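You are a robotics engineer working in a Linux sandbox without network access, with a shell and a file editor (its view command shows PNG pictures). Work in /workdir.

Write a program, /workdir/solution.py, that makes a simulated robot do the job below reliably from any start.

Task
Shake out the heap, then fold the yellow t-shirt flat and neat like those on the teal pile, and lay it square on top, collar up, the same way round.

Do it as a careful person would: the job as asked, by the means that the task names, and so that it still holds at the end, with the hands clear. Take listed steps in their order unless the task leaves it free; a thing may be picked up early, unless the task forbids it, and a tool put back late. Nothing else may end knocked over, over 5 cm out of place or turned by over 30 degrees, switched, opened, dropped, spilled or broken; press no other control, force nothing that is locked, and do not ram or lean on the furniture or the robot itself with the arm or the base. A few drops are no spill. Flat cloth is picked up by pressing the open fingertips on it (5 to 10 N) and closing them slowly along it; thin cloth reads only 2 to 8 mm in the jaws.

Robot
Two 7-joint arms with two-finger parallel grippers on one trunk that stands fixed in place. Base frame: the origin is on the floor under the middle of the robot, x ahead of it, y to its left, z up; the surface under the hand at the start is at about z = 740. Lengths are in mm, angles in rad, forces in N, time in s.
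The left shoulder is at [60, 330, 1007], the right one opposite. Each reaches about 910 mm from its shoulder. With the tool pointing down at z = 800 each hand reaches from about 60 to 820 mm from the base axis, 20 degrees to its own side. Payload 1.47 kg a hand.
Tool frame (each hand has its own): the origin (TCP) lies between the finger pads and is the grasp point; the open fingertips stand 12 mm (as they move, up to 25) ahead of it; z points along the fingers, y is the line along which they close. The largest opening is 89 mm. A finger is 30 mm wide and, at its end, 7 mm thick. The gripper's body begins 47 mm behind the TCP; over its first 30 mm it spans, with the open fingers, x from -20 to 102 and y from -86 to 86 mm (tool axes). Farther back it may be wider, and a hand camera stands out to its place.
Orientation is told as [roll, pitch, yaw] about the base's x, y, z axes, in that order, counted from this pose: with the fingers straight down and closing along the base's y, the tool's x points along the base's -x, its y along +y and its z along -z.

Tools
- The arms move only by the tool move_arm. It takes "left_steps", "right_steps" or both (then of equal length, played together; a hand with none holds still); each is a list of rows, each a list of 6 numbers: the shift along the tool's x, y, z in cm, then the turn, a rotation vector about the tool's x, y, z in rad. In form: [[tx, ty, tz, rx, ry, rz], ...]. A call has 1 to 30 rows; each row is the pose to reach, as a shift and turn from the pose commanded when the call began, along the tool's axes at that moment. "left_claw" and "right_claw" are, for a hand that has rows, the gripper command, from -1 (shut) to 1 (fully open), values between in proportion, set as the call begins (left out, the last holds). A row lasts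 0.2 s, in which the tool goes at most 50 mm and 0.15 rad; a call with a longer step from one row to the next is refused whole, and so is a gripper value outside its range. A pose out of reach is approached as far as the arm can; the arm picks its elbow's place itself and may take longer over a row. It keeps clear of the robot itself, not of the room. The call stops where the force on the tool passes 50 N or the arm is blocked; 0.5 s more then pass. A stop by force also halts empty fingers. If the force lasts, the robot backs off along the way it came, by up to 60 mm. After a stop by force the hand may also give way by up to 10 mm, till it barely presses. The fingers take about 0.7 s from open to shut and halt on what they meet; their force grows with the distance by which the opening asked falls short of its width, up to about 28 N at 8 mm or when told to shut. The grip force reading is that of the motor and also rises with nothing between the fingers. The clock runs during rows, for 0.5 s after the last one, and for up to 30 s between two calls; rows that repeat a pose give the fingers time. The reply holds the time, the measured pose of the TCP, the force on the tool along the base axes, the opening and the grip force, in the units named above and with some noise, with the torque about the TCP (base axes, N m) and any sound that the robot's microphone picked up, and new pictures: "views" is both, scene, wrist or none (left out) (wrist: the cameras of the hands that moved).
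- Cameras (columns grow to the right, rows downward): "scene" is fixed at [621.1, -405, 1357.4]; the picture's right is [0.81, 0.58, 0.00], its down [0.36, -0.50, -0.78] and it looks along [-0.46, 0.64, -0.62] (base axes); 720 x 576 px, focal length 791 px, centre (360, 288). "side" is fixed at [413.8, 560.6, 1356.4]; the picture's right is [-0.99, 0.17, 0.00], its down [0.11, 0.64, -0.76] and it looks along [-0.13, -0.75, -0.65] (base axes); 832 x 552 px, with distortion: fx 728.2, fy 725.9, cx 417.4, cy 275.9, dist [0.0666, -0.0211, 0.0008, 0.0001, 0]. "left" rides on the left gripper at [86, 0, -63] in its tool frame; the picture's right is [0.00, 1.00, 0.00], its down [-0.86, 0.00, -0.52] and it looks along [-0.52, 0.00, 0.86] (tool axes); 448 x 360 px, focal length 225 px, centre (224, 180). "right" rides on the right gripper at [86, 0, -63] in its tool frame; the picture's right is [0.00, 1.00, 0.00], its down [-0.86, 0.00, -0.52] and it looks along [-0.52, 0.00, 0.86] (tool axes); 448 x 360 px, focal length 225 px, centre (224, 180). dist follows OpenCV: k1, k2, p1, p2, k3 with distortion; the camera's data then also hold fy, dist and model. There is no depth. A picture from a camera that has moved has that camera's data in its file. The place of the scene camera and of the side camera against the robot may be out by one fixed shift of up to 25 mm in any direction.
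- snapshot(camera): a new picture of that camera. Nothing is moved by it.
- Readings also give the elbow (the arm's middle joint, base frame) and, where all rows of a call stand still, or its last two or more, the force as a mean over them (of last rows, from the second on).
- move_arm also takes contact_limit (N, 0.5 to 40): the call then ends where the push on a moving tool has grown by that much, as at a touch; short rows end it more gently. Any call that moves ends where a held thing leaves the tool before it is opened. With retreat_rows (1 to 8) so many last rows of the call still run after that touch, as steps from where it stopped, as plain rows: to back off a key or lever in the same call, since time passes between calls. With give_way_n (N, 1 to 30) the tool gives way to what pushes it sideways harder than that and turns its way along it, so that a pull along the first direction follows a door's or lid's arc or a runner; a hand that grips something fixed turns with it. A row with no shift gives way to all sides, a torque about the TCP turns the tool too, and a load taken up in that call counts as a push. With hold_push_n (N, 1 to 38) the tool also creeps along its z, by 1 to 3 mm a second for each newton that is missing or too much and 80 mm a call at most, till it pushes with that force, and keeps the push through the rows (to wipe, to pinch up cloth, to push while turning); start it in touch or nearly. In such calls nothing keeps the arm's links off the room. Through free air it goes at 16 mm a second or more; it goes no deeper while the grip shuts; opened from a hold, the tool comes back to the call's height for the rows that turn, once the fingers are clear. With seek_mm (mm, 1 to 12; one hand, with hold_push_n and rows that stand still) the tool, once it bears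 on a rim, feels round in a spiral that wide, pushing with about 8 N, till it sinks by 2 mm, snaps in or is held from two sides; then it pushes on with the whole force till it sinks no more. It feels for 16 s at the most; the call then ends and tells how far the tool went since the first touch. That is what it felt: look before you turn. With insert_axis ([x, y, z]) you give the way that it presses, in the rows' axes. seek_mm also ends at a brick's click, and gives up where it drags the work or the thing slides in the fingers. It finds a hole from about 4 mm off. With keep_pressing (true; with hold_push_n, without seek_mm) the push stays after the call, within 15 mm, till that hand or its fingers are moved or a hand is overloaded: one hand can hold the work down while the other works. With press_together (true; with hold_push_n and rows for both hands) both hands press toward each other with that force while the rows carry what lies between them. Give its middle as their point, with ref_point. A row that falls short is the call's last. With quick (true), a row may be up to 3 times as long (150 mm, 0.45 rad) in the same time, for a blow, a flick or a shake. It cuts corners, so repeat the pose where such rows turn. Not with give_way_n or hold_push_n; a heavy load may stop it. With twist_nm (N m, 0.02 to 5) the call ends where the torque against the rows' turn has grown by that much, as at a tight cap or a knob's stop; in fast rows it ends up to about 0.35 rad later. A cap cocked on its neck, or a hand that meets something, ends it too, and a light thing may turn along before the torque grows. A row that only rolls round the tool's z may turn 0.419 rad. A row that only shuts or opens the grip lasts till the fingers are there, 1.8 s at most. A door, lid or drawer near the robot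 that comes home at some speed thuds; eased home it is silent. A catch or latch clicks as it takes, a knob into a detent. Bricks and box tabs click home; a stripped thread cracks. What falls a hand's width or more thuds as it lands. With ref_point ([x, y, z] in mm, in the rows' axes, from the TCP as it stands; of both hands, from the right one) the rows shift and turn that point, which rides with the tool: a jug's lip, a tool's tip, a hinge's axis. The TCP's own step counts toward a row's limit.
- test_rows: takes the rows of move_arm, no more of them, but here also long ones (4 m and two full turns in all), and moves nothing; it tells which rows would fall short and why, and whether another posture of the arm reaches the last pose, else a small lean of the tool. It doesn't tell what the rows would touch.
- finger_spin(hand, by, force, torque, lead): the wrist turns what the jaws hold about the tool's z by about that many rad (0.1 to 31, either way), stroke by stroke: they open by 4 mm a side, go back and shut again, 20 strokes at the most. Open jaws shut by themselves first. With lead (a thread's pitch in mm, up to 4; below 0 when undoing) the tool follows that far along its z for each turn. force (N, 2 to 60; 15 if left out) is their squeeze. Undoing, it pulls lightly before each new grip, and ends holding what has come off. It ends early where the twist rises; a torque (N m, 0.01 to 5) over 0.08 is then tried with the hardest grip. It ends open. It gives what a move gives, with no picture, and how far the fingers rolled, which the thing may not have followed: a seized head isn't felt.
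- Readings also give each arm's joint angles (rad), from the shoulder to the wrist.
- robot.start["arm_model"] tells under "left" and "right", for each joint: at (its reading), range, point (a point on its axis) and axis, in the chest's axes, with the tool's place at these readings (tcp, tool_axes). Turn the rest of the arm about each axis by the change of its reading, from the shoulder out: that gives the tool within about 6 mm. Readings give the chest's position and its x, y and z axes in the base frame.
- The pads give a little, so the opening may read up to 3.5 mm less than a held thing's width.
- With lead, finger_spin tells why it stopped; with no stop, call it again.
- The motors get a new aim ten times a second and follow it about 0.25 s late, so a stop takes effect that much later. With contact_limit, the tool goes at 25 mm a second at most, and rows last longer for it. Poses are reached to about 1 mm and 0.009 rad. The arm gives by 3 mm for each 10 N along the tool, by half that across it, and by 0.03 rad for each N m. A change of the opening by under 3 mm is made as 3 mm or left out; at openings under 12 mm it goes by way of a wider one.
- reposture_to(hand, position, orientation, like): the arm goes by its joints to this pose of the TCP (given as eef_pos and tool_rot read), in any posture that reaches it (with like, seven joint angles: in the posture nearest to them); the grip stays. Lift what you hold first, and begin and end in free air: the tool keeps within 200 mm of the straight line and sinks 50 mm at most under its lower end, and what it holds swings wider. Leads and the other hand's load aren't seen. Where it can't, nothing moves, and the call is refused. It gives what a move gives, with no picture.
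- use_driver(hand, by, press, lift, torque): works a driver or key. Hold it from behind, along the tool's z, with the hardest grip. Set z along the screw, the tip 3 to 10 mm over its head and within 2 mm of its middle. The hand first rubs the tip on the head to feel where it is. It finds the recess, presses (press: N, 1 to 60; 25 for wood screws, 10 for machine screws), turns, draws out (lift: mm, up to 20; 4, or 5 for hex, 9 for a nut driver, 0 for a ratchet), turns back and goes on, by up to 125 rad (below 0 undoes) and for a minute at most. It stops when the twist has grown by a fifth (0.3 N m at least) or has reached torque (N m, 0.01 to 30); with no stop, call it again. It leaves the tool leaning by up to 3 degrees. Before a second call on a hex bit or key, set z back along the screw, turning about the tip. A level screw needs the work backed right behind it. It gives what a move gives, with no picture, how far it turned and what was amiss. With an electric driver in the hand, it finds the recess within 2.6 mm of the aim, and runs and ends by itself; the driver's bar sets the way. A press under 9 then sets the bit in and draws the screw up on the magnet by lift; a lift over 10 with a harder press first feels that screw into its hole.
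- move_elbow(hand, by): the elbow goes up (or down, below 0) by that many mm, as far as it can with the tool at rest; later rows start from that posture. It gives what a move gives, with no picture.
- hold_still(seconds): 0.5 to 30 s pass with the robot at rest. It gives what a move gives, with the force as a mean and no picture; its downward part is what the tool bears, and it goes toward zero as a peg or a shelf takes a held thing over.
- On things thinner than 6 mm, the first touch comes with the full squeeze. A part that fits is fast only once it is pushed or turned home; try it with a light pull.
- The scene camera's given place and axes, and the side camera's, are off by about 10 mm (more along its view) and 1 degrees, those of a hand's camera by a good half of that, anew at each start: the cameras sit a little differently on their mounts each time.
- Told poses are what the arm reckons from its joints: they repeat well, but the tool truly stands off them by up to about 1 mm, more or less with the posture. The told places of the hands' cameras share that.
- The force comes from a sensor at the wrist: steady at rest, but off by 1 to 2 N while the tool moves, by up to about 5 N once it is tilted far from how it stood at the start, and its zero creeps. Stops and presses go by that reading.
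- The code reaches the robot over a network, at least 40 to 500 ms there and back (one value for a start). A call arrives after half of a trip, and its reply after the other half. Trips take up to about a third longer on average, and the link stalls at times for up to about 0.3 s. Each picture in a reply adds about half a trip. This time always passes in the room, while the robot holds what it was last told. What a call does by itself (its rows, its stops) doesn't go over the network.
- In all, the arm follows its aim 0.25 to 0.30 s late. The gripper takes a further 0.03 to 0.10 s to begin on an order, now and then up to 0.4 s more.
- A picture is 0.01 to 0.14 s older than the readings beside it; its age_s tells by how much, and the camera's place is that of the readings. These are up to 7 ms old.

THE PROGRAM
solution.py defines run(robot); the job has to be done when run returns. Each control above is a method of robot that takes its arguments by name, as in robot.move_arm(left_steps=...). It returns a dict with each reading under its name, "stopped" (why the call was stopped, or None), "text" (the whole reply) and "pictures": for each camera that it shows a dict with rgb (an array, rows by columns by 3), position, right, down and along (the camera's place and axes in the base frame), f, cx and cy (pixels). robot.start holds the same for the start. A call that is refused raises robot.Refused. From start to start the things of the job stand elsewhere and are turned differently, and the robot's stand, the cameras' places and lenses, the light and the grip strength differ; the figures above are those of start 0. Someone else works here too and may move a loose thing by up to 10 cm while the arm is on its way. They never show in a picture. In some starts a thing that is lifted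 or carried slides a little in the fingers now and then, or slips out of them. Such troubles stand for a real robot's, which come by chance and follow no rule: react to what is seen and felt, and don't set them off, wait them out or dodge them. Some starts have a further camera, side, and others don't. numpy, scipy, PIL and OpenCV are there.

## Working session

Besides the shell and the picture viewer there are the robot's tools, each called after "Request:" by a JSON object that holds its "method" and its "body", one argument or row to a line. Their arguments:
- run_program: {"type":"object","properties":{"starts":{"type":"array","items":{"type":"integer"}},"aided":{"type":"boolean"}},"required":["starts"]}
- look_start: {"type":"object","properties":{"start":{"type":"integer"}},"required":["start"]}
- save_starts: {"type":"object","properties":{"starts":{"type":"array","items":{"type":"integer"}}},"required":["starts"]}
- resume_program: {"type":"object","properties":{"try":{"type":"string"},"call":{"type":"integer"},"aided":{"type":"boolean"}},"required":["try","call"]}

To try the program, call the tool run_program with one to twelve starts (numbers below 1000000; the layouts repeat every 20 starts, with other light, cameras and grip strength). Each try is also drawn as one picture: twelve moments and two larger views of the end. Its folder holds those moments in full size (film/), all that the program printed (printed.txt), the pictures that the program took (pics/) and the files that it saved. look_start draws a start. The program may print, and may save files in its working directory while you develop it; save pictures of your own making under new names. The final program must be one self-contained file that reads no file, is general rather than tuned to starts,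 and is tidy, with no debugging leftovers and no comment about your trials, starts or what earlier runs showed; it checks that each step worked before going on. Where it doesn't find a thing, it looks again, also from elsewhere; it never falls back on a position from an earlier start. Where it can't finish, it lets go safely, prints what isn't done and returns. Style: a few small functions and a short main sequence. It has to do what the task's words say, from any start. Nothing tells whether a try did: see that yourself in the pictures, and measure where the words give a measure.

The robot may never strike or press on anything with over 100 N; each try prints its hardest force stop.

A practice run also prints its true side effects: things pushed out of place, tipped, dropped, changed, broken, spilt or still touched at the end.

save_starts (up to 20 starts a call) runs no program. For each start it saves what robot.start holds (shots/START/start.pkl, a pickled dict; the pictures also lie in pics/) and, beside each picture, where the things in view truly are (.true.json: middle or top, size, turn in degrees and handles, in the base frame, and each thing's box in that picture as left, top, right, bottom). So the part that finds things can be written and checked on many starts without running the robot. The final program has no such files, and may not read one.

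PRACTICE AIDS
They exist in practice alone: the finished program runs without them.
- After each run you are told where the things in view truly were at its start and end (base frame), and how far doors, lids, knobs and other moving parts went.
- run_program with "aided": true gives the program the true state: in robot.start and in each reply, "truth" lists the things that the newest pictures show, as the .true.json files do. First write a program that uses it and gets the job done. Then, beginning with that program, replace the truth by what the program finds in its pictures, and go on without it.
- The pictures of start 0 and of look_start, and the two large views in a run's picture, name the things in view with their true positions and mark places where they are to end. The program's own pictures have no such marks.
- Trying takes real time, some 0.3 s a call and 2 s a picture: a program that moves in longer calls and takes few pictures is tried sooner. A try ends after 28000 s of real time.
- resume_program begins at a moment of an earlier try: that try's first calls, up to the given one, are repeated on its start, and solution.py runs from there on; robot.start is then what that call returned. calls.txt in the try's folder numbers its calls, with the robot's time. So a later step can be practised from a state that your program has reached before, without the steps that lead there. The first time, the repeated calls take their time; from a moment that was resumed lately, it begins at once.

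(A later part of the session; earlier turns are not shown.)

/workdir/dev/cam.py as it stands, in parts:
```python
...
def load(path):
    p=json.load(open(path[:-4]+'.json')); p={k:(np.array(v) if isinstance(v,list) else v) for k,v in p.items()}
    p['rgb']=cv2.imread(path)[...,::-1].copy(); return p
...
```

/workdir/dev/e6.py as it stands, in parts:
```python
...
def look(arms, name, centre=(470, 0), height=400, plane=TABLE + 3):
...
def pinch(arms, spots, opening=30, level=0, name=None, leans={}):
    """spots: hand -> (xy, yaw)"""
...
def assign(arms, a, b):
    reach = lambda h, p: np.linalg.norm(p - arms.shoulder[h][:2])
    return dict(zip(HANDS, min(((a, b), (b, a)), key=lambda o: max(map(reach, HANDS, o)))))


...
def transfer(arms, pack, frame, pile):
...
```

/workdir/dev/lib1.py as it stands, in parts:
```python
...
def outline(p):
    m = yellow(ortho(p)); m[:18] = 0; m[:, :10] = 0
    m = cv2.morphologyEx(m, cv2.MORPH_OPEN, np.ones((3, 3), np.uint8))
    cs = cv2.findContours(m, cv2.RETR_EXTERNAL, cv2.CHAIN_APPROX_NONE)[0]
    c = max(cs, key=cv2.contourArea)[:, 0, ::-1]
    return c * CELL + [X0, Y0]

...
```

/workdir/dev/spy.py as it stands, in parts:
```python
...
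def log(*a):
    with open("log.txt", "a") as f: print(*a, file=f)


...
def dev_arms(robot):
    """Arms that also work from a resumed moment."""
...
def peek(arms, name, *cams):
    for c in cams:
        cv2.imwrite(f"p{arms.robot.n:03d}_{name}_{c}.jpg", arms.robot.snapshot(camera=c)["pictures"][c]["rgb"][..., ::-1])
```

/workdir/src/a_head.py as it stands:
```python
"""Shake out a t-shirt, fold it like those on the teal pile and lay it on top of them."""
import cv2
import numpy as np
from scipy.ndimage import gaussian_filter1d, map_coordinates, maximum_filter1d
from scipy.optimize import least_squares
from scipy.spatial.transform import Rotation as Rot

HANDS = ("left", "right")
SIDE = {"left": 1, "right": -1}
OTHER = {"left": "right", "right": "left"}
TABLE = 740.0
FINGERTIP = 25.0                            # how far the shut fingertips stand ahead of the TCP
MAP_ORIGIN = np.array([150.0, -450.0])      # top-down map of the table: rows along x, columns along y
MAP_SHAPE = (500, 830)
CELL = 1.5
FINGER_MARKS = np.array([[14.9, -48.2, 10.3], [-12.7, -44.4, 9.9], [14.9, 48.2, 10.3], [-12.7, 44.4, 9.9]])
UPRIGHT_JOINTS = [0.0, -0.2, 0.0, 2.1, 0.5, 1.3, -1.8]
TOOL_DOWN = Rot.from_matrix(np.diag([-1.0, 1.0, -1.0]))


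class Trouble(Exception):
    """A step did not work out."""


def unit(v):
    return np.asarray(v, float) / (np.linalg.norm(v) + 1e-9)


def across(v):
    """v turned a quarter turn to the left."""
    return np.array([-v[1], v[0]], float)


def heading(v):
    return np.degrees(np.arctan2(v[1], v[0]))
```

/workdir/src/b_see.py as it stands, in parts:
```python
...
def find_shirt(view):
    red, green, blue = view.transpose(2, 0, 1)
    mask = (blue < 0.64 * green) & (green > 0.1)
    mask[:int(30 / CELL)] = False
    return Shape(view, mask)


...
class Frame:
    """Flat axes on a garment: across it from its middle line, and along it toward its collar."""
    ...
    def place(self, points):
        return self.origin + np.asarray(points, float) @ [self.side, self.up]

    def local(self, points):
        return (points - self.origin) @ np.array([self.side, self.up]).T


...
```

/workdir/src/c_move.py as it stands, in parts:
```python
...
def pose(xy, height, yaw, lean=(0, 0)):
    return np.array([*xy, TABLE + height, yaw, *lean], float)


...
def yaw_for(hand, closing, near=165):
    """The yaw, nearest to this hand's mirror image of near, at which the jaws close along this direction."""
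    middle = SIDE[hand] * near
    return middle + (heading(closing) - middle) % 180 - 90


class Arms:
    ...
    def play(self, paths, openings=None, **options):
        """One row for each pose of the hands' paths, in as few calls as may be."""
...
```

```bash
cd /workdir; cat src/c_move.py dev/spy.py dev/mk.sh dev/e6.py
```

```text
# ---------------------------------------------------------------- moving
# A pose is [x, y, z, yaw, lean_x, lean_y]: the place of the shut fingertips, and in degrees the hand's
# turn and the lean of its fingers from straight down.

def pose(xy, height, yaw, lean=(0, 0)):
    return np.array([*xy, TABLE + height, yaw, *lean], float)


def tilt(lean):
    return Rot.from_rotvec([lean[1], -lean[0], 0], degrees=True)


def rotation(p):
    return tilt(p[4:]) * Rot.from_euler("z", p[3], degrees=True) * TOOL_DOWN


def tcp(p):
    return p[:3] - rotation(p).apply([0, 0, FINGERTIP])


def yaw_for(hand, closing, near=165):
    """The yaw, nearest to this hand's mirror image of near, at which the jaws close along this direction."""
    middle = SIDE[hand] * near
    return middle + (heading(closing) - middle) % 180 - 90


class Arms:
    def __init__(self, robot):
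        self.robot, self.reading = robot, robot.start
        self.shoulder = {h: np.add(robot.start["chest position"], robot.start["arm_model"][h]["point"][0]) for h in HANDS}
        self.mount = {h: mount_error(robot.start["pictures"][h], tcp(self.at(h)), rotation(self.at(h))) for h in HANDS}

    def at(self, hand):
        turn = Rot.from_euler("xyz", self.reading[hand + "_tool_rot"])
        up = turn.apply([0, 0, 1])
        lean = -unit(up[:2]) * np.degrees(np.arccos(min(up[2], 1)))
        yaw = SIDE[hand] * (tilt(lean).inv() * turn).as_rotvec(degrees=True)[2]
        return np.array([*(self.reading[hand + "_eef_pos"] - FINGERTIP * up), SIDE[hand] * ((yaw + 30) % 360 - 30), *lean])

    def raised(self, hand, by):
        return self.at(hand) + [0, 0, by, 0, 0, 0]

    def holds(self, hand):
        return 0.8 < self.reading[hand + "_grip_width"] < 35

    def in_reach(self, hand, p):
        """The pose, leaning as far as it must to keep the wrist neither too far from the shoulder nor too near."""
        p, shoulder = np.array(p, float), self.shoulder[hand]
        for _ in range(38):
            axis = rotation(p).apply([0, 0, 1])
            wrist = tcp(p) - 247 * axis - shoulder
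            span = np.hypot(wrist @ axis, np.linalg.norm(np.cross(wrist, axis)) - 76)
            if 185 < span < 608:
                break
            p[4:] += unit(p[:2] - shoulder[:2]) * (2 if span > 400 else -2)
        return p

    def play(self, paths, openings=None, **options):
        """One row for each pose of the hands' paths, in as few calls as may be."""
        for first in range(0, max(map(len, paths.values())), 30):
            for hand, path in paths.items():
                here = self.at(hand)
                back = rotation(here).inv()
                options[hand + "_steps"] = [[*(back.apply(tcp(p) - tcp(here)) / 10).tolist(), *(back * rotation(p)).as_rotvec().tolist()]
                                            for p in path[first:first + 30]]
                if openings and hand in openings:
                    options[hand + "_claw"] = float(np.clip(openings[hand] / 44.5 - 1, -1, 1))
            self.reading = self.robot.move_arm(**options)
            if self.reading["stopped"]:
                break

    def go(self, goals, openings=None, step=45, **options):
        """Move the hands together through their lists of poses."""
        paths = {h: [self.at(h)] for h in goals}
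        for k in range(max(map(len, goals.values()))):
            legs = {h: (paths[h][-1], self.in_reach(h, g[min(k, len(g) - 1)])) for h, g in goals.items()}
            rows = max(max(np.linalg.norm((b - a)[:3]) / step, np.linalg.norm((b - a)[3:]) / 7.8) for a, b in legs.values())
            for hand, (a, b) in legs.items():
                paths[hand] += list(np.linspace(a, b, int(rows) + 2)[1:])
        self.play({h: path[1:] for h, path in paths.items()}, openings, **options)
        if "contact_limit" not in options and any(np.linalg.norm((self.at(h) - paths[h][-1])[:3]) > 25 for h in goals):
            raise Trouble("a move ended early: %s" % (self.reading["stopped"] or "out of reach"))

    def stay(self, hands, rows, opening=None, **options):
        self.play({h: [self.at(h)] * rows for h in hands}, None if opening is None else dict.fromkeys(hands, opening), **options)

    def picture(self, hand):
        return dict(corrected(self.robot.snapshot(camera=hand)["pictures"][hand], self.mount[hand]), finger_row=208)

    def elbow_up(self, hand):
        """Bring an arm whose elbow has wandered aside back to its upright posture, far from the joints' ends."""
        if abs(self.reading[hand + "_joint angles"][2]) > 0.4:
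            self.reading = self.robot.reposture_to(hand=hand, position=list(self.reading[hand + "_eef_pos"]),
                                                   orientation=list(self.reading[hand + "_tool_rot"]), like=UPRIGHT_JOINTS)


# ---- DEV
import time as _time, pickle as _pickle, os as _os, re as _re


def log(*a):
    with open("log.txt", "a") as f: print(*a, file=f)


class Spy:
    def __init__(self, robot):
        self.r, self.Refused, self.n, self.t0 = robot, robot.Refused, 0, _time.time()
        self.start = dict(robot.start)
        self.no = int(_re.search(r"start(\d+)", _os.getcwd()).group(1))
        self.truth = robot.start.get("truth")
        self.last = robot.start
        self.pics = []

    def __getattr__(self, name):
        def call(**kw):
            import sys
            f, names = sys._getframe(1), []
            while f and f.f_code.co_name != "run":
                if f.f_code.co_name not in ("play", "go", "stay", "picture", "<listcomp>", "<dictcomp>", "<genexpr>"): names.append(f.f_code.co_name)
                f = f.f_back
            tag = "/".join(names[:2][::-1])
            r = getattr(self.r, name)(**kw)
            self.n += 1
            if r.get("truth"): self.truth = r["truth"]
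            if "left_eef_pos" in r:
                self.last = r
                odd = [l for l in r["text"].split("\n") if l and not l.startswith(("left_", "right_", "time_s", "chest")) and "joints allow" not in l and "stops so far" not in l]
                log(f"#{self.n} {tag} t={r['time_s']} wall={_time.time()-self.t0:.0f}", *[f"{h[0]}:{np.round(r[h+'_eef_pos']).astype(int)} w{r[h+'_grip_width']} F{np.round(r[h+'_wrist_force']).astype(int)}" for h in HANDS], *["\n      !" + l for l in odd])
                with open("full.txt", "a") as f: print(f"#{self.n} {tag.split('/')[-1]}\n" + r["text"], file=f)
            return r
        return call


def dev_arms(robot):
    """Arms that also work from a resumed moment."""
    spy = Spy(robot)
    path = f"/workdir/shots/mount_{spy.no}.pkl"
    if robot.start["time_s"] == 0:
        arms = Arms(spy)
        _pickle.dump((arms.mount, arms.shoulder), open(path, "wb"))
        return arms
    arms = Arms.__new__(Arms)
    arms.robot = spy
    arms.reading = robot.start if "left_eef_pos" in robot.start else spy.hold_still(seconds=0.5)
    arms.mount, arms.shoulder = _pickle.load(open(path, "rb"))
    return arms


def keep(arms, name, pics, **more):
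    spy = arms.robot
    t = [t for t in spy.truth or [] if "yellow" in t["name"]]
    log(f"#{spy.n} keep {name}", *(["own", np.array(t[0]["own_corners"]).astype(int).tolist(), "neck", t[0]["neck"], "open", t[0]["lies_open"], "top", t[0]["top_z"]] if t else []))
    _pickle.dump(dict(pics=pics, truth=spy.truth, **more), open(f"k{spy.n:03d}_{name}.pkl", "wb"))


def peek(arms, name, *cams):
    for c in cams:
        cv2.imwrite(f"p{arms.robot.n:03d}_{name}_{c}.jpg", arms.robot.snapshot(camera=c)["pictures"][c]["rgb"][..., ::-1])
cd /workdir; cat src/a_head.py src/b_see.py src/c_move.py dev/spy.py "$@" > solution.py; python3 -m py_compile solution.py && echo ok


SHIRT = mirrored_outline([(0, 0), (160, 0), (160, 238), (197, 232), (245, 320), (128, 390), (55, 425), (0, 412)])


def look(arms, name, centre=(470, 0), height=400, plane=TABLE + 3):
    goals = {h: [pose(np.add(centre, (0, SIDE[h] * (height / 2 + 28))), height - 119, SIDE[h] * 90, (0, -SIDE[h] * 31))] for h in HANDS}
    arms.go(goals, dict.fromkeys(HANDS, 89))
    for h in HANDS: arms.elbow_up(h)
    pics = [arms.picture(h) for h in HANDS]
    keep(arms, name, pics)
    return top_view(pics, plane)


def pinch(arms, spots, opening=30, level=0, name=None, leans={}):
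    """spots: hand -> (xy, yaw)"""
    arms.go({h: [pose(xy, level + z, yaw, leans.get(h, (0, 0))) for z in (70, 9)] for h, (xy, yaw) in spots.items()}, dict.fromkeys(spots, opening))
    arms.play({h: [arms.raised(h, -6)] * 4 for h in spots}, hold_push_n=7)
    if name: peek(arms, name + "0", *spots)
    arms.stay(spots, 4, 0, hold_push_n=7)
    if name: peek(arms, name + "1", *spots)
    if not all(map(arms.holds, spots)):
        raise Trouble("missed")


def release(arms, hands, onward, name=None, opening=34):
    if name: peek(arms, name + "0", *hands)
    arms.stay(hands, 2, opening)
    if name: peek(arms, name + "1", *hands)
    arms.go({h: [arms.at(h) + [*(onward * 30), 0, 0, 0, 0], arms.at(h) + [*(onward * 40), 70, 0, 0, 0]] for h in hands}, step=20)


def fold_over(arms, ends, name=None):
    """ends: hand -> (xy, height)"""
    goals = {}
    for h, (xy, top) in ends.items():
        p = arms.at(h)
        d = np.linalg.norm(xy - p[:2]) / 2
        goals[h] = [pose(p[:2] + (xy - p[:2]) * s, k * d + top * s, p[3]) for s, k in ((.1, .35), (.45, .85), (.8, .5), (1, 0))]
    onward = unit(sum(unit(xy - arms.at(h)[:2]) for h, (xy, top) in ends.items()))
    arms.go(goals, step=30)
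    release(arms, list(ends), onward, name)


def assign(arms, a, b):
    reach = lambda h, p: np.linalg.norm(p - arms.shoulder[h][:2])
    return dict(zip(HANDS, min(((a, b), (b, a)), key=lambda o: max(map(reach, HANDS, o)))))


def side_fold(arms, shirt, frame, s, name=None):
    pts = frame.local(shirt.outline) * [s, 1]
    tip = pts[np.argmax(np.where(pts[:, 1] > 250, pts[:, 0] + 0.2 * pts[:, 1], 0))]
    corner = pts[np.argmax(pts[:, 0] - pts[:, 1])]
    tip = frame.place(tip * [s, 1])
    grips = [frame.place((corner + [-8, 18]) * [s, 1]), tip + 12 * shirt.inward(tip, 30)]
    spots = assign(arms, *grips)
    pinch(arms, {h: (p, yaw_for(h, frame.side)) for h, p in spots.items()}, name=name and name + "p")
    ends = {}
    for h, p in spots.items():
        c, l = frame.local(p)
        ends[h] = (frame.place((s * 2 * (102 if l < 100 else 96) - c, l)), 12)
    fold_over(arms, ends, name)



WORK = np.array([450.0, 15.0])


def has_print(shirt):
    red, green, blue = shirt.view[shirt.mask].T
    return np.sum(red / green < 0.75 * np.median(red / green)) * CELL ** 2 > 400


def spread(arms, spots, line, travel, hang, end, name=None):
    """Pinch two points, hang the shirt between the hands, shake it and lay it down."""
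    first = unit(spots["left"] - spots["right"])
    span = np.linalg.norm(spots["left"] - spots["right"])
    turn = (heading(line) - heading(first) + 180) % 360 - 180
    yaws = {h: yaw_for(h, across(first), 160 - SIDE[h] * turn / 2) for h in HANDS}
    pinch(arms, {h: (spots[h], yaws[h]) for h in HANDS})

    def both(*stops):
        return {h: [pose(xy + SIDE[h] * line * span / 2, z, yaws[h] + turn) for xy, z in stops] for h in HANDS}
    top = hang + 35
    span -= 25
    arms.go({h: [arms.raised(h, 120)] + g for h, g in both((WORK, top)).items()})
    span += 120
    arms.go(both((WORK, top)), step=8, contact_limit=2.5)
    span = np.linalg.norm(arms.at("left")[:2] - arms.at("right")[:2]) - 6
    log("span", span)
    swing = [(WORK, top), (WORK + 90 * travel, top + 30)] * 2 + [(WORK, top)] * 2
    arms.play({h: [arms.in_reach(h, p) for p in g] for h, g in both(*swing).items()}, quick=True)
    if name: peek(arms, name, "scene", "side")
    start = end - travel * (hang + 30)
    arms.go(both((start, top - 15), (start + 95 * travel, hang - 65), (end - 65 * travel, 50), (end, 5)))
    release(arms, HANDS, travel, name and name + "rel")


def pile_look(arms, pile, name):
    arms.go({"left": [pose(pile.origin + (0, 110), 260, 90, (0, -31))], "right": [pose((400, -200), 250, -90)]}, {"left": 89})
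    pics = [arms.picture("left")]
    keep(arms, name, pics)
    peek(arms, name, "scene")
    return top_view(pics, 790)


def transfer(arms, pack, frame, pile):
    pts = frame.local(pack.outline)
    low = pts[pts[:, 1] < pts[:, 1].min() + 60]
    c0, c1, l0 = low[:, 0].min(), low[:, 0].max(), np.percentile(low[:, 1], 15)
    length = pts[:, 1].max() - l0
    log("pack", c0, c1, l0, length)
    spots = assign(arms, frame.place((c0 + 20, l0 + 12)), frame.place((c1 - 20, l0 + 12)))
    line = unit(spots["left"] - spots["right"])
    half = np.linalg.norm(spots["left"] - spots["right"]) / 2
    near = {"left": 270, "right": 90}
    pinch(arms, {h: (p, yaw_for(h, frame.up, near[h])) for h, p in spots.items()}, opening=44, level=12, name="pack", leans={"right": 20 * line})

    def both(centre, z, line):
        return {h: pose(centre + SIDE[h] * half * line, z, yaw_for(h, across(line), near[h]), line * 20 * (h == "right")) for h in HANDS}
    def go(*ws, **kw): arms.go({h: [w[h] for w in ws] for h in HANDS}, **kw)
    mid = (spots["left"] + spots["right"]) / 2
    hang = length - 10
    go(both(mid + frame.up * 30, 60, line), both(mid + frame.up * 130, hang - 20, line), both(mid + frame.up * 130, hang + 70, line), step=30)
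    peek(arms, "carry", "scene", "side", "left", "right")
    end = pile.place((0, -length / 2 + 8))
    short = 0
    while np.linalg.norm(end + pile.up * (hang - short) - pile.side * half - arms.shoulder["right"][:2]) > 885: short += 2
    log("short", short)
    end = end - short * pile.up
    go(both(end + pile.up * hang - pile.side * 100, hang + 70, pile.side), both(end + pile.up * hang, hang + 55, pile.side), step=25)
    peek(arms, "over", "scene", "side", "left", "right")
    go(both(end + pile.up * hang, hang + 45, pile.side), both(end + pile.up * (hang - 35), hang + 25, pile.side), both(end + pile.up * 40, 42 + 45, pile.side),
       both(end, max(20, 54 - short * .4), pile.side), step=25)
    release(arms, HANDS, -pile.up, "packrel", 44)
    return length


def run(robot):
    arms = dev_arms(robot)
    shirt = find_shirt(look(arms, "start"))
    a, b = find_hem(shirt)
    u = unit(b - a); v = across(u)
    spread(arms, assign(arms, a + 18 * u + 8 * v, b - 18 * u + 8 * v), np.array([1., 0]), np.array([0, -1.]), 420, np.array([430, -200.]))
    shirt = find_shirt(look(arms, "hem"))
    frame, miss = fit_pattern(shirt, SHIRT)
    front = has_print(shirt)
    log(frame.origin, frame.up, np.abs(miss).max(), "front", front)
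    s = 1 if front else -1
    spots = {h: frame.place((s * SIDE[h] * 135, 374)) for h in HANDS}
    spread(arms, spots, np.array([0, 1.]), np.array([-1., 0]), 385, np.array([300, 15.]), "sh")
    shirt = find_shirt(look(arms, "flat"))
    frame, miss = fit_pattern(shirt, SHIRT)
    side_fold(arms, shirt, frame, 1)
    shirt = find_shirt(look(arms, "side1"))
    side_fold(arms, shirt, frame, -1)
    strip = find_shirt(look(arms, "side2"))
    pts = frame.local(strip.outline)
    low = pts[pts[:, 1] < 100]
    c0, c1, l0 = low[:, 0].min(), low[:, 0].max(), np.percentile(low[:, 1], 10)
    top = pts[:, 1].max()
    log("strip", c0, c1, l0, top)
    spots = assign(arms, frame.place((c0 + 18, l0 + 8)), frame.place((c1 - 18, l0 + 8)))
    pinch(arms, {h: (p, yaw_for(h, frame.up, 270)) for h, p in spots.items()}, opening=30, level=5)
    fold_over(arms, {h: (frame.place((frame.local(p)[0], 2 * (top - 232) - l0 - 10)), 24) for h, p in spots.items()})
    pack = find_shirt(look(arms, "half", plane=TABLE + 10))
    pile = Frame(401, 538, np.radians(9))
    transfer(arms, pack, frame, pile)
    pack = find_shirt(pile_look(arms, pile, "end"))
    pts = pile.local(pack.outline)
    tip = pts[:, 1].max()
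    neck = pts[(np.abs(pts[:, 0]) < 15) & (pts[:, 1] > tip - 60)].mean(0)
    log("on pile", pts.min(0), pts.max(0), neck)
    h, yaw = "left", yaw_for("left", pile.up, 200)
    p = pile.place(neck - (0, 12))
    pinch(arms, {h: (p, yaw)}, opening=44, level=50, name="neck")
    arms.go({h: [pose(p + pile.up * 10, 58, yaw), pose(p + pile.up * (114 - tip), 55, yaw)]}, step=15)
    release(arms, [h], pile.up, "neckrel", 44)
    pile_look(arms, pile, "end2")
```

```bash
cd /workdir; sed -n 40,100p runs/011_start7/log.txt | cut -c1-230; ls runs/011_start7; python3 - <<'E'
import pickle,glob
k=pickle.load(open(sorted(glob.glob('/workdir/runs/011_start7/k*half*'))[0],'rb'))
for t in k['truth']: print(t)
E
```

```text
#44 fold_over/release t=172.5 wall=510 l:[370  82 844] w34.1 F[0 0 0] r:[643  10 841] w34.1 F[0 0 0]
#45 look t=175.9 wall=513 l:[ 470  240 1043] w88.8 F[0 0 0] r:[ 470 -240 1043] w88.3 F[-1  0  0]
#46 look/elbow_up t=177.5 wall=515 l:[ 470  241 1042] w88.8 F[0 0 0] r:[ 470 -240 1043] w88.3 F[-1  0  0]
#48 keep side1 own [[671, 179, 744], [661, -5, 755], [365, 71, 761], [372, 230, 741]] neck [251.0, 24.0, 743.0] open 0.73 top 775.0
#49 side_fold/pinch t=182.0 wall=523 l:[650 165 775] w29.5 F[ 0 -1  0] r:[373 221 774] w30.0 F[0 0 0]
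#50 side_fold/pinch t=183.5 wall=533 l:[651 164 767] w30.0 F[-2 -1  8] r:[373 221 768] w30.5 F[-1 -1  7]
#51 side_fold/pinch t=186.1 wall=554 l:[651 164 767] w4.1 F[-1 -1  8] r:[374 221 768] w4.1 F[ 0 -1  7]
#52 side_fold/fold_over t=189.1 wall=584 l:[648  98 774] w4.1 F[0 0 2] r:[375  26 775] w4.1 F[0 1 4]
#53 fold_over/release t=190.6 wall=600 l:[647  98 772] w34.1 F[0 0 0] r:[374  26 773] w34.1 F[0 0 1]
#54 fold_over/release t=192.6 wall=614 l:[648  59 842] w34.1 F[0 0 0] r:[375 -14 843] w34.1 F[0 0 0]
#55 look t=196.0 wall=620 l:[ 470  240 1043] w88.8 F[0 0 0] r:[ 470 -241 1042] w88.8 F[0 0 0]
#57 keep side2 own [[665, 79, 758], [664, -2, 755], [367, 45, 756], [373, 4, 760]] neck [254.0, 6.0, 743.0] open 0.55 top 771.0
strip -96.53651876912609 99.7050642883558 -9.789797653297382 427.38976271969835
#58 pinch t=202.8 wall=630 l:[666 109 778] w29.5 F[ 0 -1  0] r:[668 -52 780] w29.5 F[0 0 0]
#59 pinch t=204.3 wall=641 l:[667 109 769] w29.5 F[-1  1  7] r:[669 -51 768] w30.0 F[-1 -1  6]
#60 pinch t=206.2 wall=659 l:[666 108 769] w3.1 F[-1  0  6] r:[669 -51 768] w3.1 F[-1  0  8]
#61 fold_over t=210.9 wall=696 l:[273 107 786] w3.1 F[0 0 1] r:[274 -56 786] w3.1 F[0 0 0]
#62 fold_over/release t=212.9 wall=712 l:[273 107 786] w34.3 F[0 0 0] r:[274 -56 786] w34.1 F[0 0 0]
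#63 fold_over/release t=214.8 wall=725 l:[233 107 856] w34.3 F[0 0 0] r:[234 -56 857] w34.1 F[0 0 0]
#64 look t=220.4 wall=730 l:[ 470  240 1042] w88.8 F[ 0  0 -1] r:[ 470 -240 1042] w88.8 F[0 0 0]
#65 look/elbow_up t=223.1 wall=733 l:[ 471  240 1042] w88.8 F[ 0 -1  0] r:[ 470 -241 1042] w88.8 F[0 0 0]
#66 look/elbow_up t=225.9 wall=736 l:[ 471  240 1042] w88.8 F[ 0 -1  0] r:[ 470 -240 1042] w88.8 F[-1  1  0]
#68 keep half own [[253, 75, 752], [260, -13, 744], [365, 52, 755], [369, 6, 760]] neck [255.0, 4.0, 742.0] open 0.29 top 784.0
pack -93.78937597484902 108.45309326408031 208.72275326555456 213.91061513198576
#69 transfer/pinch t=232.6 wall=746 l:[443 101 787] w44.4 F[ 0 -1  0] r:[445 -70 784] w43.9 F[0 0 0]
#70 transfer/pinch t=234.1 wall=761 l:[444 100 774] w44.4 F[ 0 -1  4] r:[445 -67 770] w44.4 F[-1 -2  5]
#73 transfer/pinch t=236.6 wall=788 l:[444 100 776] w6.5 F[ 0 -1  7] r:[447 -66 771] w6.5 F[ 0 -1  7]
#76 transfer t=240.4 wall=829 l:[ 313  100 1035] w6.0 F[ 0 -1 -1] r:[ 314  -70 1034] w6.5 F[ 0  0 -1]
short 68
#81 transfer t=247.1 wall=884 l:[ 424  624 1025] w6.0 F[ 0 -3  0] r:[ 443  443 1008] w6.5 F[-1  3 -2]
#86 transfer t=251.7 wall=935 l:[222 591 793] w6.0 F[ 0 -1  1] r:[252 422 790] w6.5 F[0 1 0]
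#89 transfer/release t=253.8 wall=958 l:[222 592 793] w43.9 F[0 0 0] r:[251 422 790] w44.4 F[0 0 0]
#92 transfer/release t=256.8 wall=983 l:[182 586 863] w43.9 F[0 0 0] r:[211 416 860] w44.4 F[-1  0  0]
#93 pile_look t=262.6 wall=990 l:[ 402  661 1020] w88.3 F[ 0  0 -1] r:[ 402 -200 1018] w44.4 F[0 0 0]
#94 keep end own [[342, 641, 758], [359, 477, 786], [315, 545, 796], [322, 538, 787]] neck [400.0, 529.0, 783.0] open 0.3 top 811.0
on pile [-104.02164338 -194.18973216] [116.3099181   12.90132157] [ 0.50600596 -0.69470147]
#96 pinch t=269.4 wall=1002 l:[388 537 824] w43.7 F[ 0 -1  0] r:[ 401 -199 1018] w44.4 F[0 0 0]
#97 pinch t=270.9 wall=1011 l:[389 537 808] w43.9 F[-1 -1  3] r:[ 402 -199 1018] w44.4 F[0 0 0]
#99 pinch t=273.3 wall=1036 l:[389 538 808] w2.4 F[-2 -1  6] r:[ 401 -199 1018] w44.4 F[0 0 0]
#101  t=276.1 wall=1060 l:[488 552 818] w2.4 F[-1  0  0] r:[ 402 -199 1018] w44.4 F[0 0 0]
#103 release t=277.9 wall=1072 l:[488 551 818] w43.9 F[ 0 -1  0] r:[ 402 -199 1018] w44.4 F[0 0 0]
#105 release t=280.1 wall=1078 l:[527 558 889] w43.9 F[0 0 0] r:[ 402 -199 1018] w44.4 F[0 0 0]
#106 pile_look t=285.9 wall=1085 l:[ 401  660 1021] w88.8 F[0 0 0] r:[ 401 -200 1015] w44.4 F[0 0 0]
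#107 keep end2 own [[343, 642, 756], [360, 478, 787], [347, 549, 793], [337, 542, 786]] neck [493.0, 541.0, 783.0] open 0.34 top 820.0
calls.txt
film
film.png
full.txt
k005_start.pkl
k019_hem.pkl
k038_flat.pkl
k048_side1.pkl
k057_side2.pkl
k068_half.pkl
k094_end.pkl
k107_end2.pkl
log.txt
p025_sh_scene.jpg
p026_sh_side.jpg
p028_shrel0_left.jpg
p029_shrel0_right.jpg
p031_shrel1_left.jpg
p032_shrel1_right.jpg
p070_pack0_left.jpg
p071_pack0_right.jpg
p073_pack1_left.jpg
p074_pack1_right.jpg
p076_carry_scene.jpg
p077_carry_side.jpg
p078_carry_left.jpg
p079_carry_right.jpg
p081_over_scene.jpg
p082_over_side.jpg
p083_over_left.jpg
p084_over_right.jpg
p086_packrel0_left.jpg
p087_packrel0_right.jpg
p089_packrel1_left.jpg
p090_packrel1_right.jpg
p094_end_scene.jpg
p097_neck0_left.jpg
p099_neck1_left.jpg
p101_neckrel0_left.jpg
p103_neckrel1_left.jpg
p107_end2_scene.jpg
pics
printed.txt
solution.py
{'name': 'yellow t-shirt', 'centre': [362.0, 22.0, 752.0], 'corners': [[258.0, 125.0, 761.0], [242.0, -50.0, 742.0], [447.0, -76.0, 753.0], [443.0, 126.0, 757.0]], 'top_z': 784.0, 'own_corners': [[253.0, 75.0, 752.0], [260.0, -13.0, 744.0], [365.0, 52.0, 755.0], [369.0, 6.0, 760.0]], 'lies_open': 0.29, 'neck': [255.0, 4.0, 742.0]}
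{'name': 'folded teal t-shirt', 'centre': [401.0, 538.0, 771.0], 'size': [189.0, 229.0, 21.0], 'yaw': -81.0, 'tilt': 0, 'foot_top_z': [761.0, 782.0]}
{'name': 'folded teal t-shirt', 'centre': [412.0, 549.0, 750.0], 'size': [189.0, 229.0, 21.0], 'yaw': -84.0, 'tilt': 0, 'foot_top_z': [738.0, 762.0]}
{'name': 'tea towel', 'centre': [806.0, -232.0, 763.0], 'corners': [[750.0, -351.0, 761.0], [869.0, -372.0, 741.0], [920.0, -184.0, 753.0], [766.0, -112.0, 756.0]], 'top_z': 816.0, 'own_corners': [[816.0, -93.0, 741.0], [737.0, -239.0, 741.0], [878.0, -339.0, 741.0], [884.0, -200.0, 752.0]], 'lies_open': 0.23}
```

```bash
cd /workdir; sed -n 90,112p runs/011_start7/calls.txt | cut -c1-150; cat dev/kv.py; cat dev/mont.py; cat dev/e3.py
```

```text
90 210.9 s move_arm
91 212.9 s move_arm
92 214.8 s move_arm
93 220.4 s move_arm
94 223.1 s reposture_to
95 225.9 s reposture_to
96 226.1 s snapshot
97 226.4 s snapshot
98 232.6 s move_arm
99 234.1 s move_arm
100 234.3 s snapshot
101 234.5 s snapshot
102 236.6 s move_arm
103 236.7 s snapshot
104 237.0 s snapshot
105 240.4 s move_arm
106 240.6 s snapshot
107 240.9 s snapshot
108 241.2 s snapshot
109 241.5 s snapshot
110 247.1 s move_arm
111 247.3 s snapshot
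112 247.6 s snapshot
import sys,glob,pickle,os; sys.path.insert(0,'/workdir/dev')
exec(''.join(open('/workdir/src/'+f).read() for f in ('a_head.py','b_see.py')))
from mont import mont
def px(p): return tuple(int(round(v)) for v in ((np.array(p[:2])-MAP_ORIGIN)/CELL)[::-1])
def kview(f,z=None,marks=True):
    k=pickle.load(open(f,'rb')); n=os.path.basename(f)
    onpile='end' in n or 'pile' in n
    z=z or (795 if 'end' in n else 782 if 'pile' in n else 750 if 'half' in n else 745)
    im=np.ascontiguousarray((top_view(k['pics'],z)[...,::-1]*170).clip(0,255).astype(np.uint8))
    for x in range(200,900,100):
        for y in range(-400,800,100): cv2.circle(im,px((x,y)),1,(255,0,0),-1)
    for t in k['truth'] or []:
        if 'yellow' in t['name'] and marks:
            for n,q in zip('HhSsN',t['own_corners']+[t['neck']]): cv2.circle(im,px(q),2,(0,0,255),-1); cv2.putText(im,n,px(q),0,.5,(0,0,220),1)
        if 'teal' in t['name'] and onpile and t['centre'][2]>760:
            F=Frame(*t['centre'][:2],np.radians(t['yaw']+90)); cv2.polylines(im,[np.array([px(p) for p in F.place(np.array([[1,1],[1,-1],[-1,-1],[-1,1]])*[94.5,114.5])])],True,(255,0,255),1)
    return im[30:320,500:790] if onpile else im[:400,100:500]
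if __name__=='__main__':
    run,pat,cols,w=sys.argv[1],sys.argv[2],int(sys.argv[3]),int(sys.argv[4])
    ds=sorted(glob.glob(f'/workdir/runs/{run}' + ('' if '_' in run else '_*')),key=lambda d:int(d.split('start')[-1].split('_')[0]))
    ims=[];lab=[]
    for d in ds:
        fs=sorted({f for pt in pat.split(',') for f in glob.glob(f'{d}/k*_{pt}.pkl')})
        if len(sys.argv)>5: fs=fs[-int(sys.argv[5]):]
        for f in fs: ims.append(kview(f)); lab.append(d.split('start')[-1]+' '+os.path.basename(f)[1:-4])
    cv2.imwrite('/workdir/view/a.jpg',mont(ims,cols,w,lab))
import cv2, numpy as np, sys
def mont(ims, cols, w=None, labels=None):
    ims=[cv2.imread(i) if isinstance(i,str) else i for i in ims]
    if w is None: w=max(i.shape[1] for i in ims)
    ims=[cv2.resize(i,(w,int(round(i.shape[0]*w/i.shape[1]))),interpolation=cv2.INTER_AREA if w<i.shape[1] else cv2.INTER_CUBIC) for i in ims]
    h=max(i.shape[0] for i in ims)
    rows=(len(ims)+cols-1)//cols
    out=np.zeros((rows*h,cols*w,3),np.uint8)
    for k,i in enumerate(ims):
        if i.ndim==2: i=cv2.cvtColor(i,cv2.COLOR_GRAY2BGR)
        i=np.ascontiguousarray(i)
        if labels: cv2.putText(i,str(labels[k]),(3,16),0,0.5,(0,0,255),1,cv2.LINE_AA)
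        out[k//cols*h:k//cols*h+i.shape[0],k%cols*w:(k%cols+1)*w]=i
    return out
if __name__=='__main__':
    import os
    out,cols,w=sys.argv[1],int(sys.argv[2]),int(sys.argv[3])
    fs=sys.argv[4:]
    cv2.imwrite(out,mont(fs,cols,w,[os.path.basename(f)[:-4] for f in fs]))
def unit(v): return np.array(v, float) / np.linalg.norm(v)

def inward(c, p, r=45):
    return unit(c[np.linalg.norm(c - p, axis=1) < r].mean(0) - p)

def tip(c, d):
    p = c[np.argmax(c @ unit(d))]
    return p, inward(c, p)

def yaw_of(b, h):
    y = b.rot(h).as_matrix()[:, 1]
    return np.degrees(np.arctan2(-y[0], y[1]))

def lean(yaw, d, deg):
    """tool at this yaw, fingers leaning toward the horizontal direction d"""
    d = unit(d)
    return Rot.from_rotvec(np.radians(deg) * np.array([d[1], -d[0], 0])) * ori(yaw)

def stretch(b, guess):
    mid = (b.pos("left") + b.pos("right")) / 2
    u = unit(b.pos("left") - b.pos("right"))
    b.go(tag="stretch", step=8, kw=dict(contact_limit=2.5), **{h: (mid + SIDE[h] * u * (guess / 2), None) for h in HANDS})
    log("span", np.linalg.norm(b.pos("left") - b.pos("right")))

def spread(b, hang, span, yaws=None):
    """both hands hold; lift, stretch, shake, lay toward the robot"""
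    yaws = yaws or {h: yaw_of(b, h) for h in HANDS}
    top = TABLE + hang + 40
    cy = 0
    b.go(tag="lift2", **{h: [(b.pos(h) + [0, 0, 120], None), ((600, cy + SIDE[h] * (span / 2 - 15), top), lean(yaws[h], (1, 0), 35))] for h in HANDS})
    stretch(b, span + 120)
    half = (b.pos("left")[1] - b.pos("right")[1]) / 2 - 3
    cy = (b.pos("left")[1] + b.pos("right")[1]) / 2
    at = lambda h, x, z, a: (np.array([x, cy + SIDE[h] * half, z]), lean(yaws[h], (1, 0), a))
    b.play({h: [at(h, x, z, 35) for x, z in [(600, top), (520, top + 50), (620, top), (520, top + 50), (620, top), (620, top)]] for h in HANDS}, tag="shake", quick=True)
    b.snap("scene", "hang")
    x0 = min(720, 240 + hang + 80)
    b.go(tag="lay", **{h: [at(h, x0, top, 45), at(h, x0 - 60, top - 70, 35), at(h, 310, TABLE + 60, 0), at(h, 240, TABLE + 32, 0)] for h in HANDS})
    ends = {h: b.pos(h)[:2] for h in HANDS}
    b.claw(n=2, left=0, right=0)
    b.go(tag="look", left=[(b.pos("left") + [0, 0, 80], None), mp("left", 350, 420, 1000, 45, 0)], right=[(b.pos("right") + [0, 0, 80], None), mp("right", 470, 0, 1130, 0, 31)], claws=dict(left=1, right=1))
    return ends

def pinch2(b, a, c):
    if a[0][1] < c[0][1]: a, c = c, a
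    pinch(b, {"left": a, "right": c})
    return np.linalg.norm(a[0] - c[0])

def run(robot):
    b = Bot(robot)
    b.go(left=mp("left", 400, 450, 1000, 0, 0), right=mp("right", 420, 0, 1100, 0, 31))
    c = outline(b.snap("right", "heap"))
    a = b.rng.uniform(0, 2 * np.pi)
    p, v = tip(c, (np.cos(a), np.sin(a)))
    log("tip", p, v)
    pinch(b, {"right": (p + 20 * v, v)})
    h = "right"
    for k in range(2):
        o = OTHER[h]; s = SIDE[h]
        yaw = yaw_of(b, h)
        b.go(tag="lift", **{h: [(b.pos(h) + [0, 0, 100], None), ((430, -s * 50, 1300), lean(yaw, (1, -s), 55))], o: mp(o, 400, 450, 1000, 0, 0)})
        shake(b, [h], (0, 0, 100), 2)
        b.go(tag="drag", **{h: [((430, s * 60, 1150), lean(yaw, (1, -s), 30)), ((430, s * 360, 880), ori(yaw))], o: [mp(o, 430, 300, 1050, 0, 15), mp(o, 470, 40, 1050, 0, 31)]})
        c = outline(b.snap(o, "trail"))
        p, v = tip(c, (0, SIDE[o]))
        log("tip", p, v)
        pinch(b, {o: (p + 20 * v, v)})
        if k == 0:
            b.claw(n=2, **{h: 1})
            b.go(tag="off", **{h: (b.pos(h) + [0, s * 50, 50], None)})
            h = o
    ends = spread(b, 330, 450)
    c = outline(b.snap("right", "diag"))
    p, v = tip(c, (1, 0))
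    far = max(HANDS, key=lambda h: abs(ends[h][1] - p[1]))
    q, w = tip(c, (-.3, SIDE[far]))
    log("lobe", p, "sleeve", q)
    pinch2(b, (p + 20 * v, v), (q + 20 * w, w))
    spread(b, 400, 380)
    c = outline(b.snap("right", "sleeves"))
    p, v = tip(c, (1, 1)); q, w = tip(c, (1, -1))
    log("hems", p, q)
    pinch2(b, (p + 20 * v, (1, 0)), (q + 20 * w, (1, 0)))
    spread(b, 440, 230)
    b.snap("right", "hems")
```

```bash
cd /workdir; python3 - <<'E'
s=open('dev/e6.py').read()
head=s[:s.index('def transfer(')]
open('dev/base6.py','w').write(head)
E
cat > dev/e7.py <<'E'


def fit_box(shape, up):
    """The frame and the half sizes of the rectangle that best matches the shape's outline."""
    def misfit(guess):
        return (np.abs(Frame(*guess[:3]).local(shape.outline)) - guess[3:]).max(1)
    first = [*shape.middle, np.radians(heading(up)), 95, 110]
    fit = least_squares(misfit, first, x_scale=[1, 1, 0.01, 1, 1], loss="cauchy", f_scale=5)
    return Frame(*fit.x[:3]), fit.x[3:], fit.fun


def where(arms, pile, name):
    peek(arms, name, "scene")
    t = [t for t in arms.robot.truth if "yellow" in t["name"]][0]
    log(name, "neck", np.round(pile.local(np.array(t["neck"][:2]))), t["neck"][2], "hems", np.round(pile.local(np.array(t["own_corners"])[:2, :2])).tolist(), [c[2] for c in t["own_corners"][:2]])


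def run(robot):
    arms = dev_arms(robot)
    pack = find_shirt(look(arms, "half", plane=TABLE + 10))
    pile = Frame(401, 538, np.radians(9))
    frame, size, miss = fit_box(pack, (-1, 0))
    log(frame.origin, frame.up, size, miss.max())
    spots = assign(arms, *[frame.place((s * (size[0] - 18), 12 - size[1])) for s in (1, -1)])
    line = unit(spots["left"] - spots["right"])
    half = np.linalg.norm(spots["left"] - spots["right"]) / 2
    near = {"left": 270, "right": 90}
    pinch(arms, {h: (p, yaw_for(h, frame.up, near[h])) for h, p in spots.items()}, opening=44, level=12, leans={"right": 30 * line})

    def both(centre, z, line, lean=30):
        return {h: pose(centre + SIDE[h] * half * line, z, yaw_for(h, across(line), near[h]), line * lean * (h == "right")) for h in HANDS}
    def go(*ws, **kw): arms.go({h: [w[h] for w in ws] for h in HANDS}, **kw)
    mid = (spots["left"] + spots["right"]) / 2
    hang = 2 * size[1] - 5
    go(both(mid + frame.up * 30, 60, line), both(mid + frame.up * 130, hang - 20, line), both(mid + frame.up * 130, hang + 70, line), step=30)
    far = 114
    while np.linalg.norm(pile.place((-half, far)) - arms.shoulder["right"][:2]) > 885: far -= 2
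    log("far", far, "hang", hang)
    def at(s, z): return both(pile.place((0, far + s)), 42 + hang + z, pile.side)
    go(both(pile.place((-100, far - 50)), hang + 70, pile.side), at(0, 25), step=30)
    leans = {h: arms.at(h)[4:] for h in HANDS}
    log("leans", leans)
    def rows(way): return {h: [np.r_[at(*w)[h][:4], leans[h]] for w in way] for h in HANDS}
    where(arms, pile, "hanging")
    ways = {
        "v0": [(0, 25), (0, 25), (0, 0), (-10, -25), (-40, -60)],
        "v1": [(-60, 25), (-120, 25), (-60, 25), (0, 25), (-20, -40), (-60, -80)],
        "v2": [(-60, 25), (-120, 25), (-60, 25), (0, 25), (0, -20), (-60, -80)],
        "v3": [(-90, 25), (-180, 25), (-90, 25), (0, 25), (-20, -40), (-60, -100)],
        "v4": [(-120, 25), (-120, 25), (0, 25), (0, 5), (-60, -80)],
        "v5": [(-60, 25), (-120, 25), (-60, 25), (0, 10), (-60, -80)],
    }
    for name, way in ways.items():
        t0 = arms.reading["time_s"]
        arms.play(rows(way), quick=True)
        log(name, "took", arms.reading["time_s"] - t0, "rows", len(way))
        where(arms, pile, name)
        arms.play(rows([(-50, -40), (-40, 0), (-20, 25), (0, 25), (0, 25), (0, 25), (0, 25)]))
E
sh dev/mk.sh dev/base6.py dev/e7.py
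```

```text
ok
```

Request:
{"method": "resume_program", "body": {
  "try": "011_start7",
  "call": 97,
  "aided": true
}}

```text
start 7: the program crashed; ended at 266 s after 21 calls; force stops 0; side effects: tee is still touched; picture: runs/012_start7/film.png
truly, at the start (base frame, mm): yellow t-shirt middle [423.0, 59.0, 772.0], its own corners (two of the hem, then the upper outer ends) [[344.0, 55.0, 741.0], [416.0, 64.0, 741.0], [472.0, -39.0, 741.0], [368.0, 136.0, 741.0]], the middle of its top edge [507.0, 37.0, 745.0], 20% lying open; folded teal t-shirt middle [401.0, 538.0, 771.0], turned -81.0 degrees; folded teal t-shirt middle [412.0, 549.0, 750.0], turned -84.0 degrees
truly, at the end (base frame, mm): yellow t-shirt middle [423.0, 541.0, 823.0], its own corners (two of the hem, then the upper outer ends) [[475.0, 652.0, 782.0], [489.0, 494.0, 787.0], [440.0, 549.0, 787.0], [455.0, 548.0, 792.0]], the middle of its top edge [523.0, 544.0, 751.0], 23% lying open; folded teal t-shirt middle [401.0, 538.0, 771.0], turned -81.0 degrees; folded teal t-shirt middle [412.0, 549.0, 750.0], turned -84.0 degrees
Traceback (most recent call last):
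  File "solution.py", line 538, in run
    arms.play(rows([(-50, -40), (-40, 0), (-20, 25), (0, 25), (0, 25), (0, 25), (0, 25)]))
    ~~~~~~~~~^^^^^^^^^^^^^^^^^^^^^^^^^^^^^^^^^^^^^^^^^^^^^^^^^^^^^^^^^^^^^^^^^^^^^^^^^^^^^
  File "solution.py", line 284, in play
    self.reading = self.robot.move_arm(**options)
                   ~~~~~~~~~~~~~~~~~~~^^^^^^^^^^^
  File "solution.py", line 338, in call
    r = getattr(self.r, name)(**kw)
Refused: row 1 steps farther than a row can; nothing moved
```

```bash
cd /workdir; cut -c1-250 runs/012_start7/log.txt; python3 dev/mont.py view/a.jpg 3 640 runs/012_start7/p*scene.jpg; cat runs/012_start7/calls.txt | tail -22
```

```text
#1 look t=227.4 wall=1 l:[ 470  240 1043] w88.8 F[0 0 0] r:[ 470 -241 1042] w88.8 F[-1  0  0]
#3 keep half own [[253, 75, 752], [260, -13, 744], [365, 52, 755], [369, 6, 760]] neck [255.0, 4.0, 742.0] open 0.29 top 784.0
[353.72329276  19.96800208] [-0.99931831 -0.03691756] [99.35829715 99.62430097] 11.048297262169271
#4 pinch t=234.3 wall=12 l:[437 104 786] w44.4 F[0 0 0] r:[443 -71 782] w43.9 F[0 0 0]
#5 pinch t=235.8 wall=26 l:[438 103 772] w44.4 F[0 0 5] r:[444 -67 771] w44.9 F[-1 -2  6]
#6 pinch t=242.2 wall=99 l:[438 103 773] w8.4 F[-2  0  7] r:[444 -65 772] w6.5 F[-2  0  8]
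#7  t=245.5 wall=133 l:[ 308  100 1027] w7.9 F[ 0 -1  0] r:[ 314  -75 1022] w6.5 F[-1  1 -1]
far 38 hang 194.24860194751915
#8  t=250.3 wall=167 l:[ 428  623 1026] w7.9 F[ 0 -2  0] r:[ 448  442 1009] w6.5 F[-1  2 -2]
leans {'left': array([ 0.0256519, -0.1699624]), 'right': array([14.70005075, 68.92812389])}
hanging neck [-27.  68.] 805.0 hems [[75.0, 35.0], [-40.0, 33.0]] [823.0, 841.0]
#10  t=252.3 wall=187 l:[386 618 941] w7.9 F[ 0 -3  0] r:[407 433 925] w6.5 F[-1  3 -2]
v0 took 2.0 rows 5
v0 neck [-23.  65.] 785.0 hems [[85.0, 40.0], [-42.0, 31.0]] [786.0, 790.0]
#12  t=254.7 wall=205 l:[ 426  624 1026] w7.9 F[ 0 -3  0] r:[ 446  440 1009] w6.5 F[-1  2 -2]
#13  t=256.6 wall=221 l:[366 615 923] w7.9 F[ 0 -3  0] r:[388 431 906] w6.5 F[-1  2 -1]
v1 took 1.900000000000034 rows 6
v1 neck [-14. 119.] 767.0 hems [[95.0, 73.0], [-45.0, 63.0]] [786.0, 789.0]
#15  t=259.1 wall=239 l:[ 426  625 1025] w7.9 F[ 0 -2  0] r:[ 446  441 1008] w6.5 F[-2  2 -2]
#16  t=261.0 wall=253 l:[367 614 922] w7.9 F[ 0 -3  0] r:[389 430 906] w6.5 F[-1  2 -2]
v2 took 1.8999999999999773 rows 6
v2 neck [-14. 120.] 769.0 hems [[90.0, 77.0], [-50.0, 61.0]] [787.0, 788.0]
#18  t=263.4 wall=270 l:[ 425  625 1025] w7.9 F[ 0 -3  0] r:[ 444  442 1008] w6.5 F[-2  2 -2]
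#19  t=265.3 wall=289 l:[367 615 903] w7.9 F[ 0 -3  0] r:[388 431 887] w6.5 F[-2  3 -2]
v3 took 1.900000000000034 rows 6
v3 neck [-13. 122.] 752.0 hems [[101.0, 91.0], [-57.0, 80.0]] [782.0, 787.0]
96 226.1 s snapshot
97 226.4 s snapshot
98 227.4 s move_arm
99 227.6 s snapshot
100 227.9 s snapshot
101 234.3 s move_arm
102 235.8 s move_arm
103 242.2 s move_arm
104 245.5 s move_arm
105 250.3 s move_arm
106 250.4 s snapshot
107 252.3 s move_arm
108 252.4 s snapshot
109 254.7 s move_arm
110 256.6 s move_arm
111 256.8 s snapshot
112 259.1 s move_arm
113 261.0 s move_arm
114 261.2 s snapshot
115 263.4 s move_arm
116 265.3 s move_arm
117 265.5 s snapshot
```

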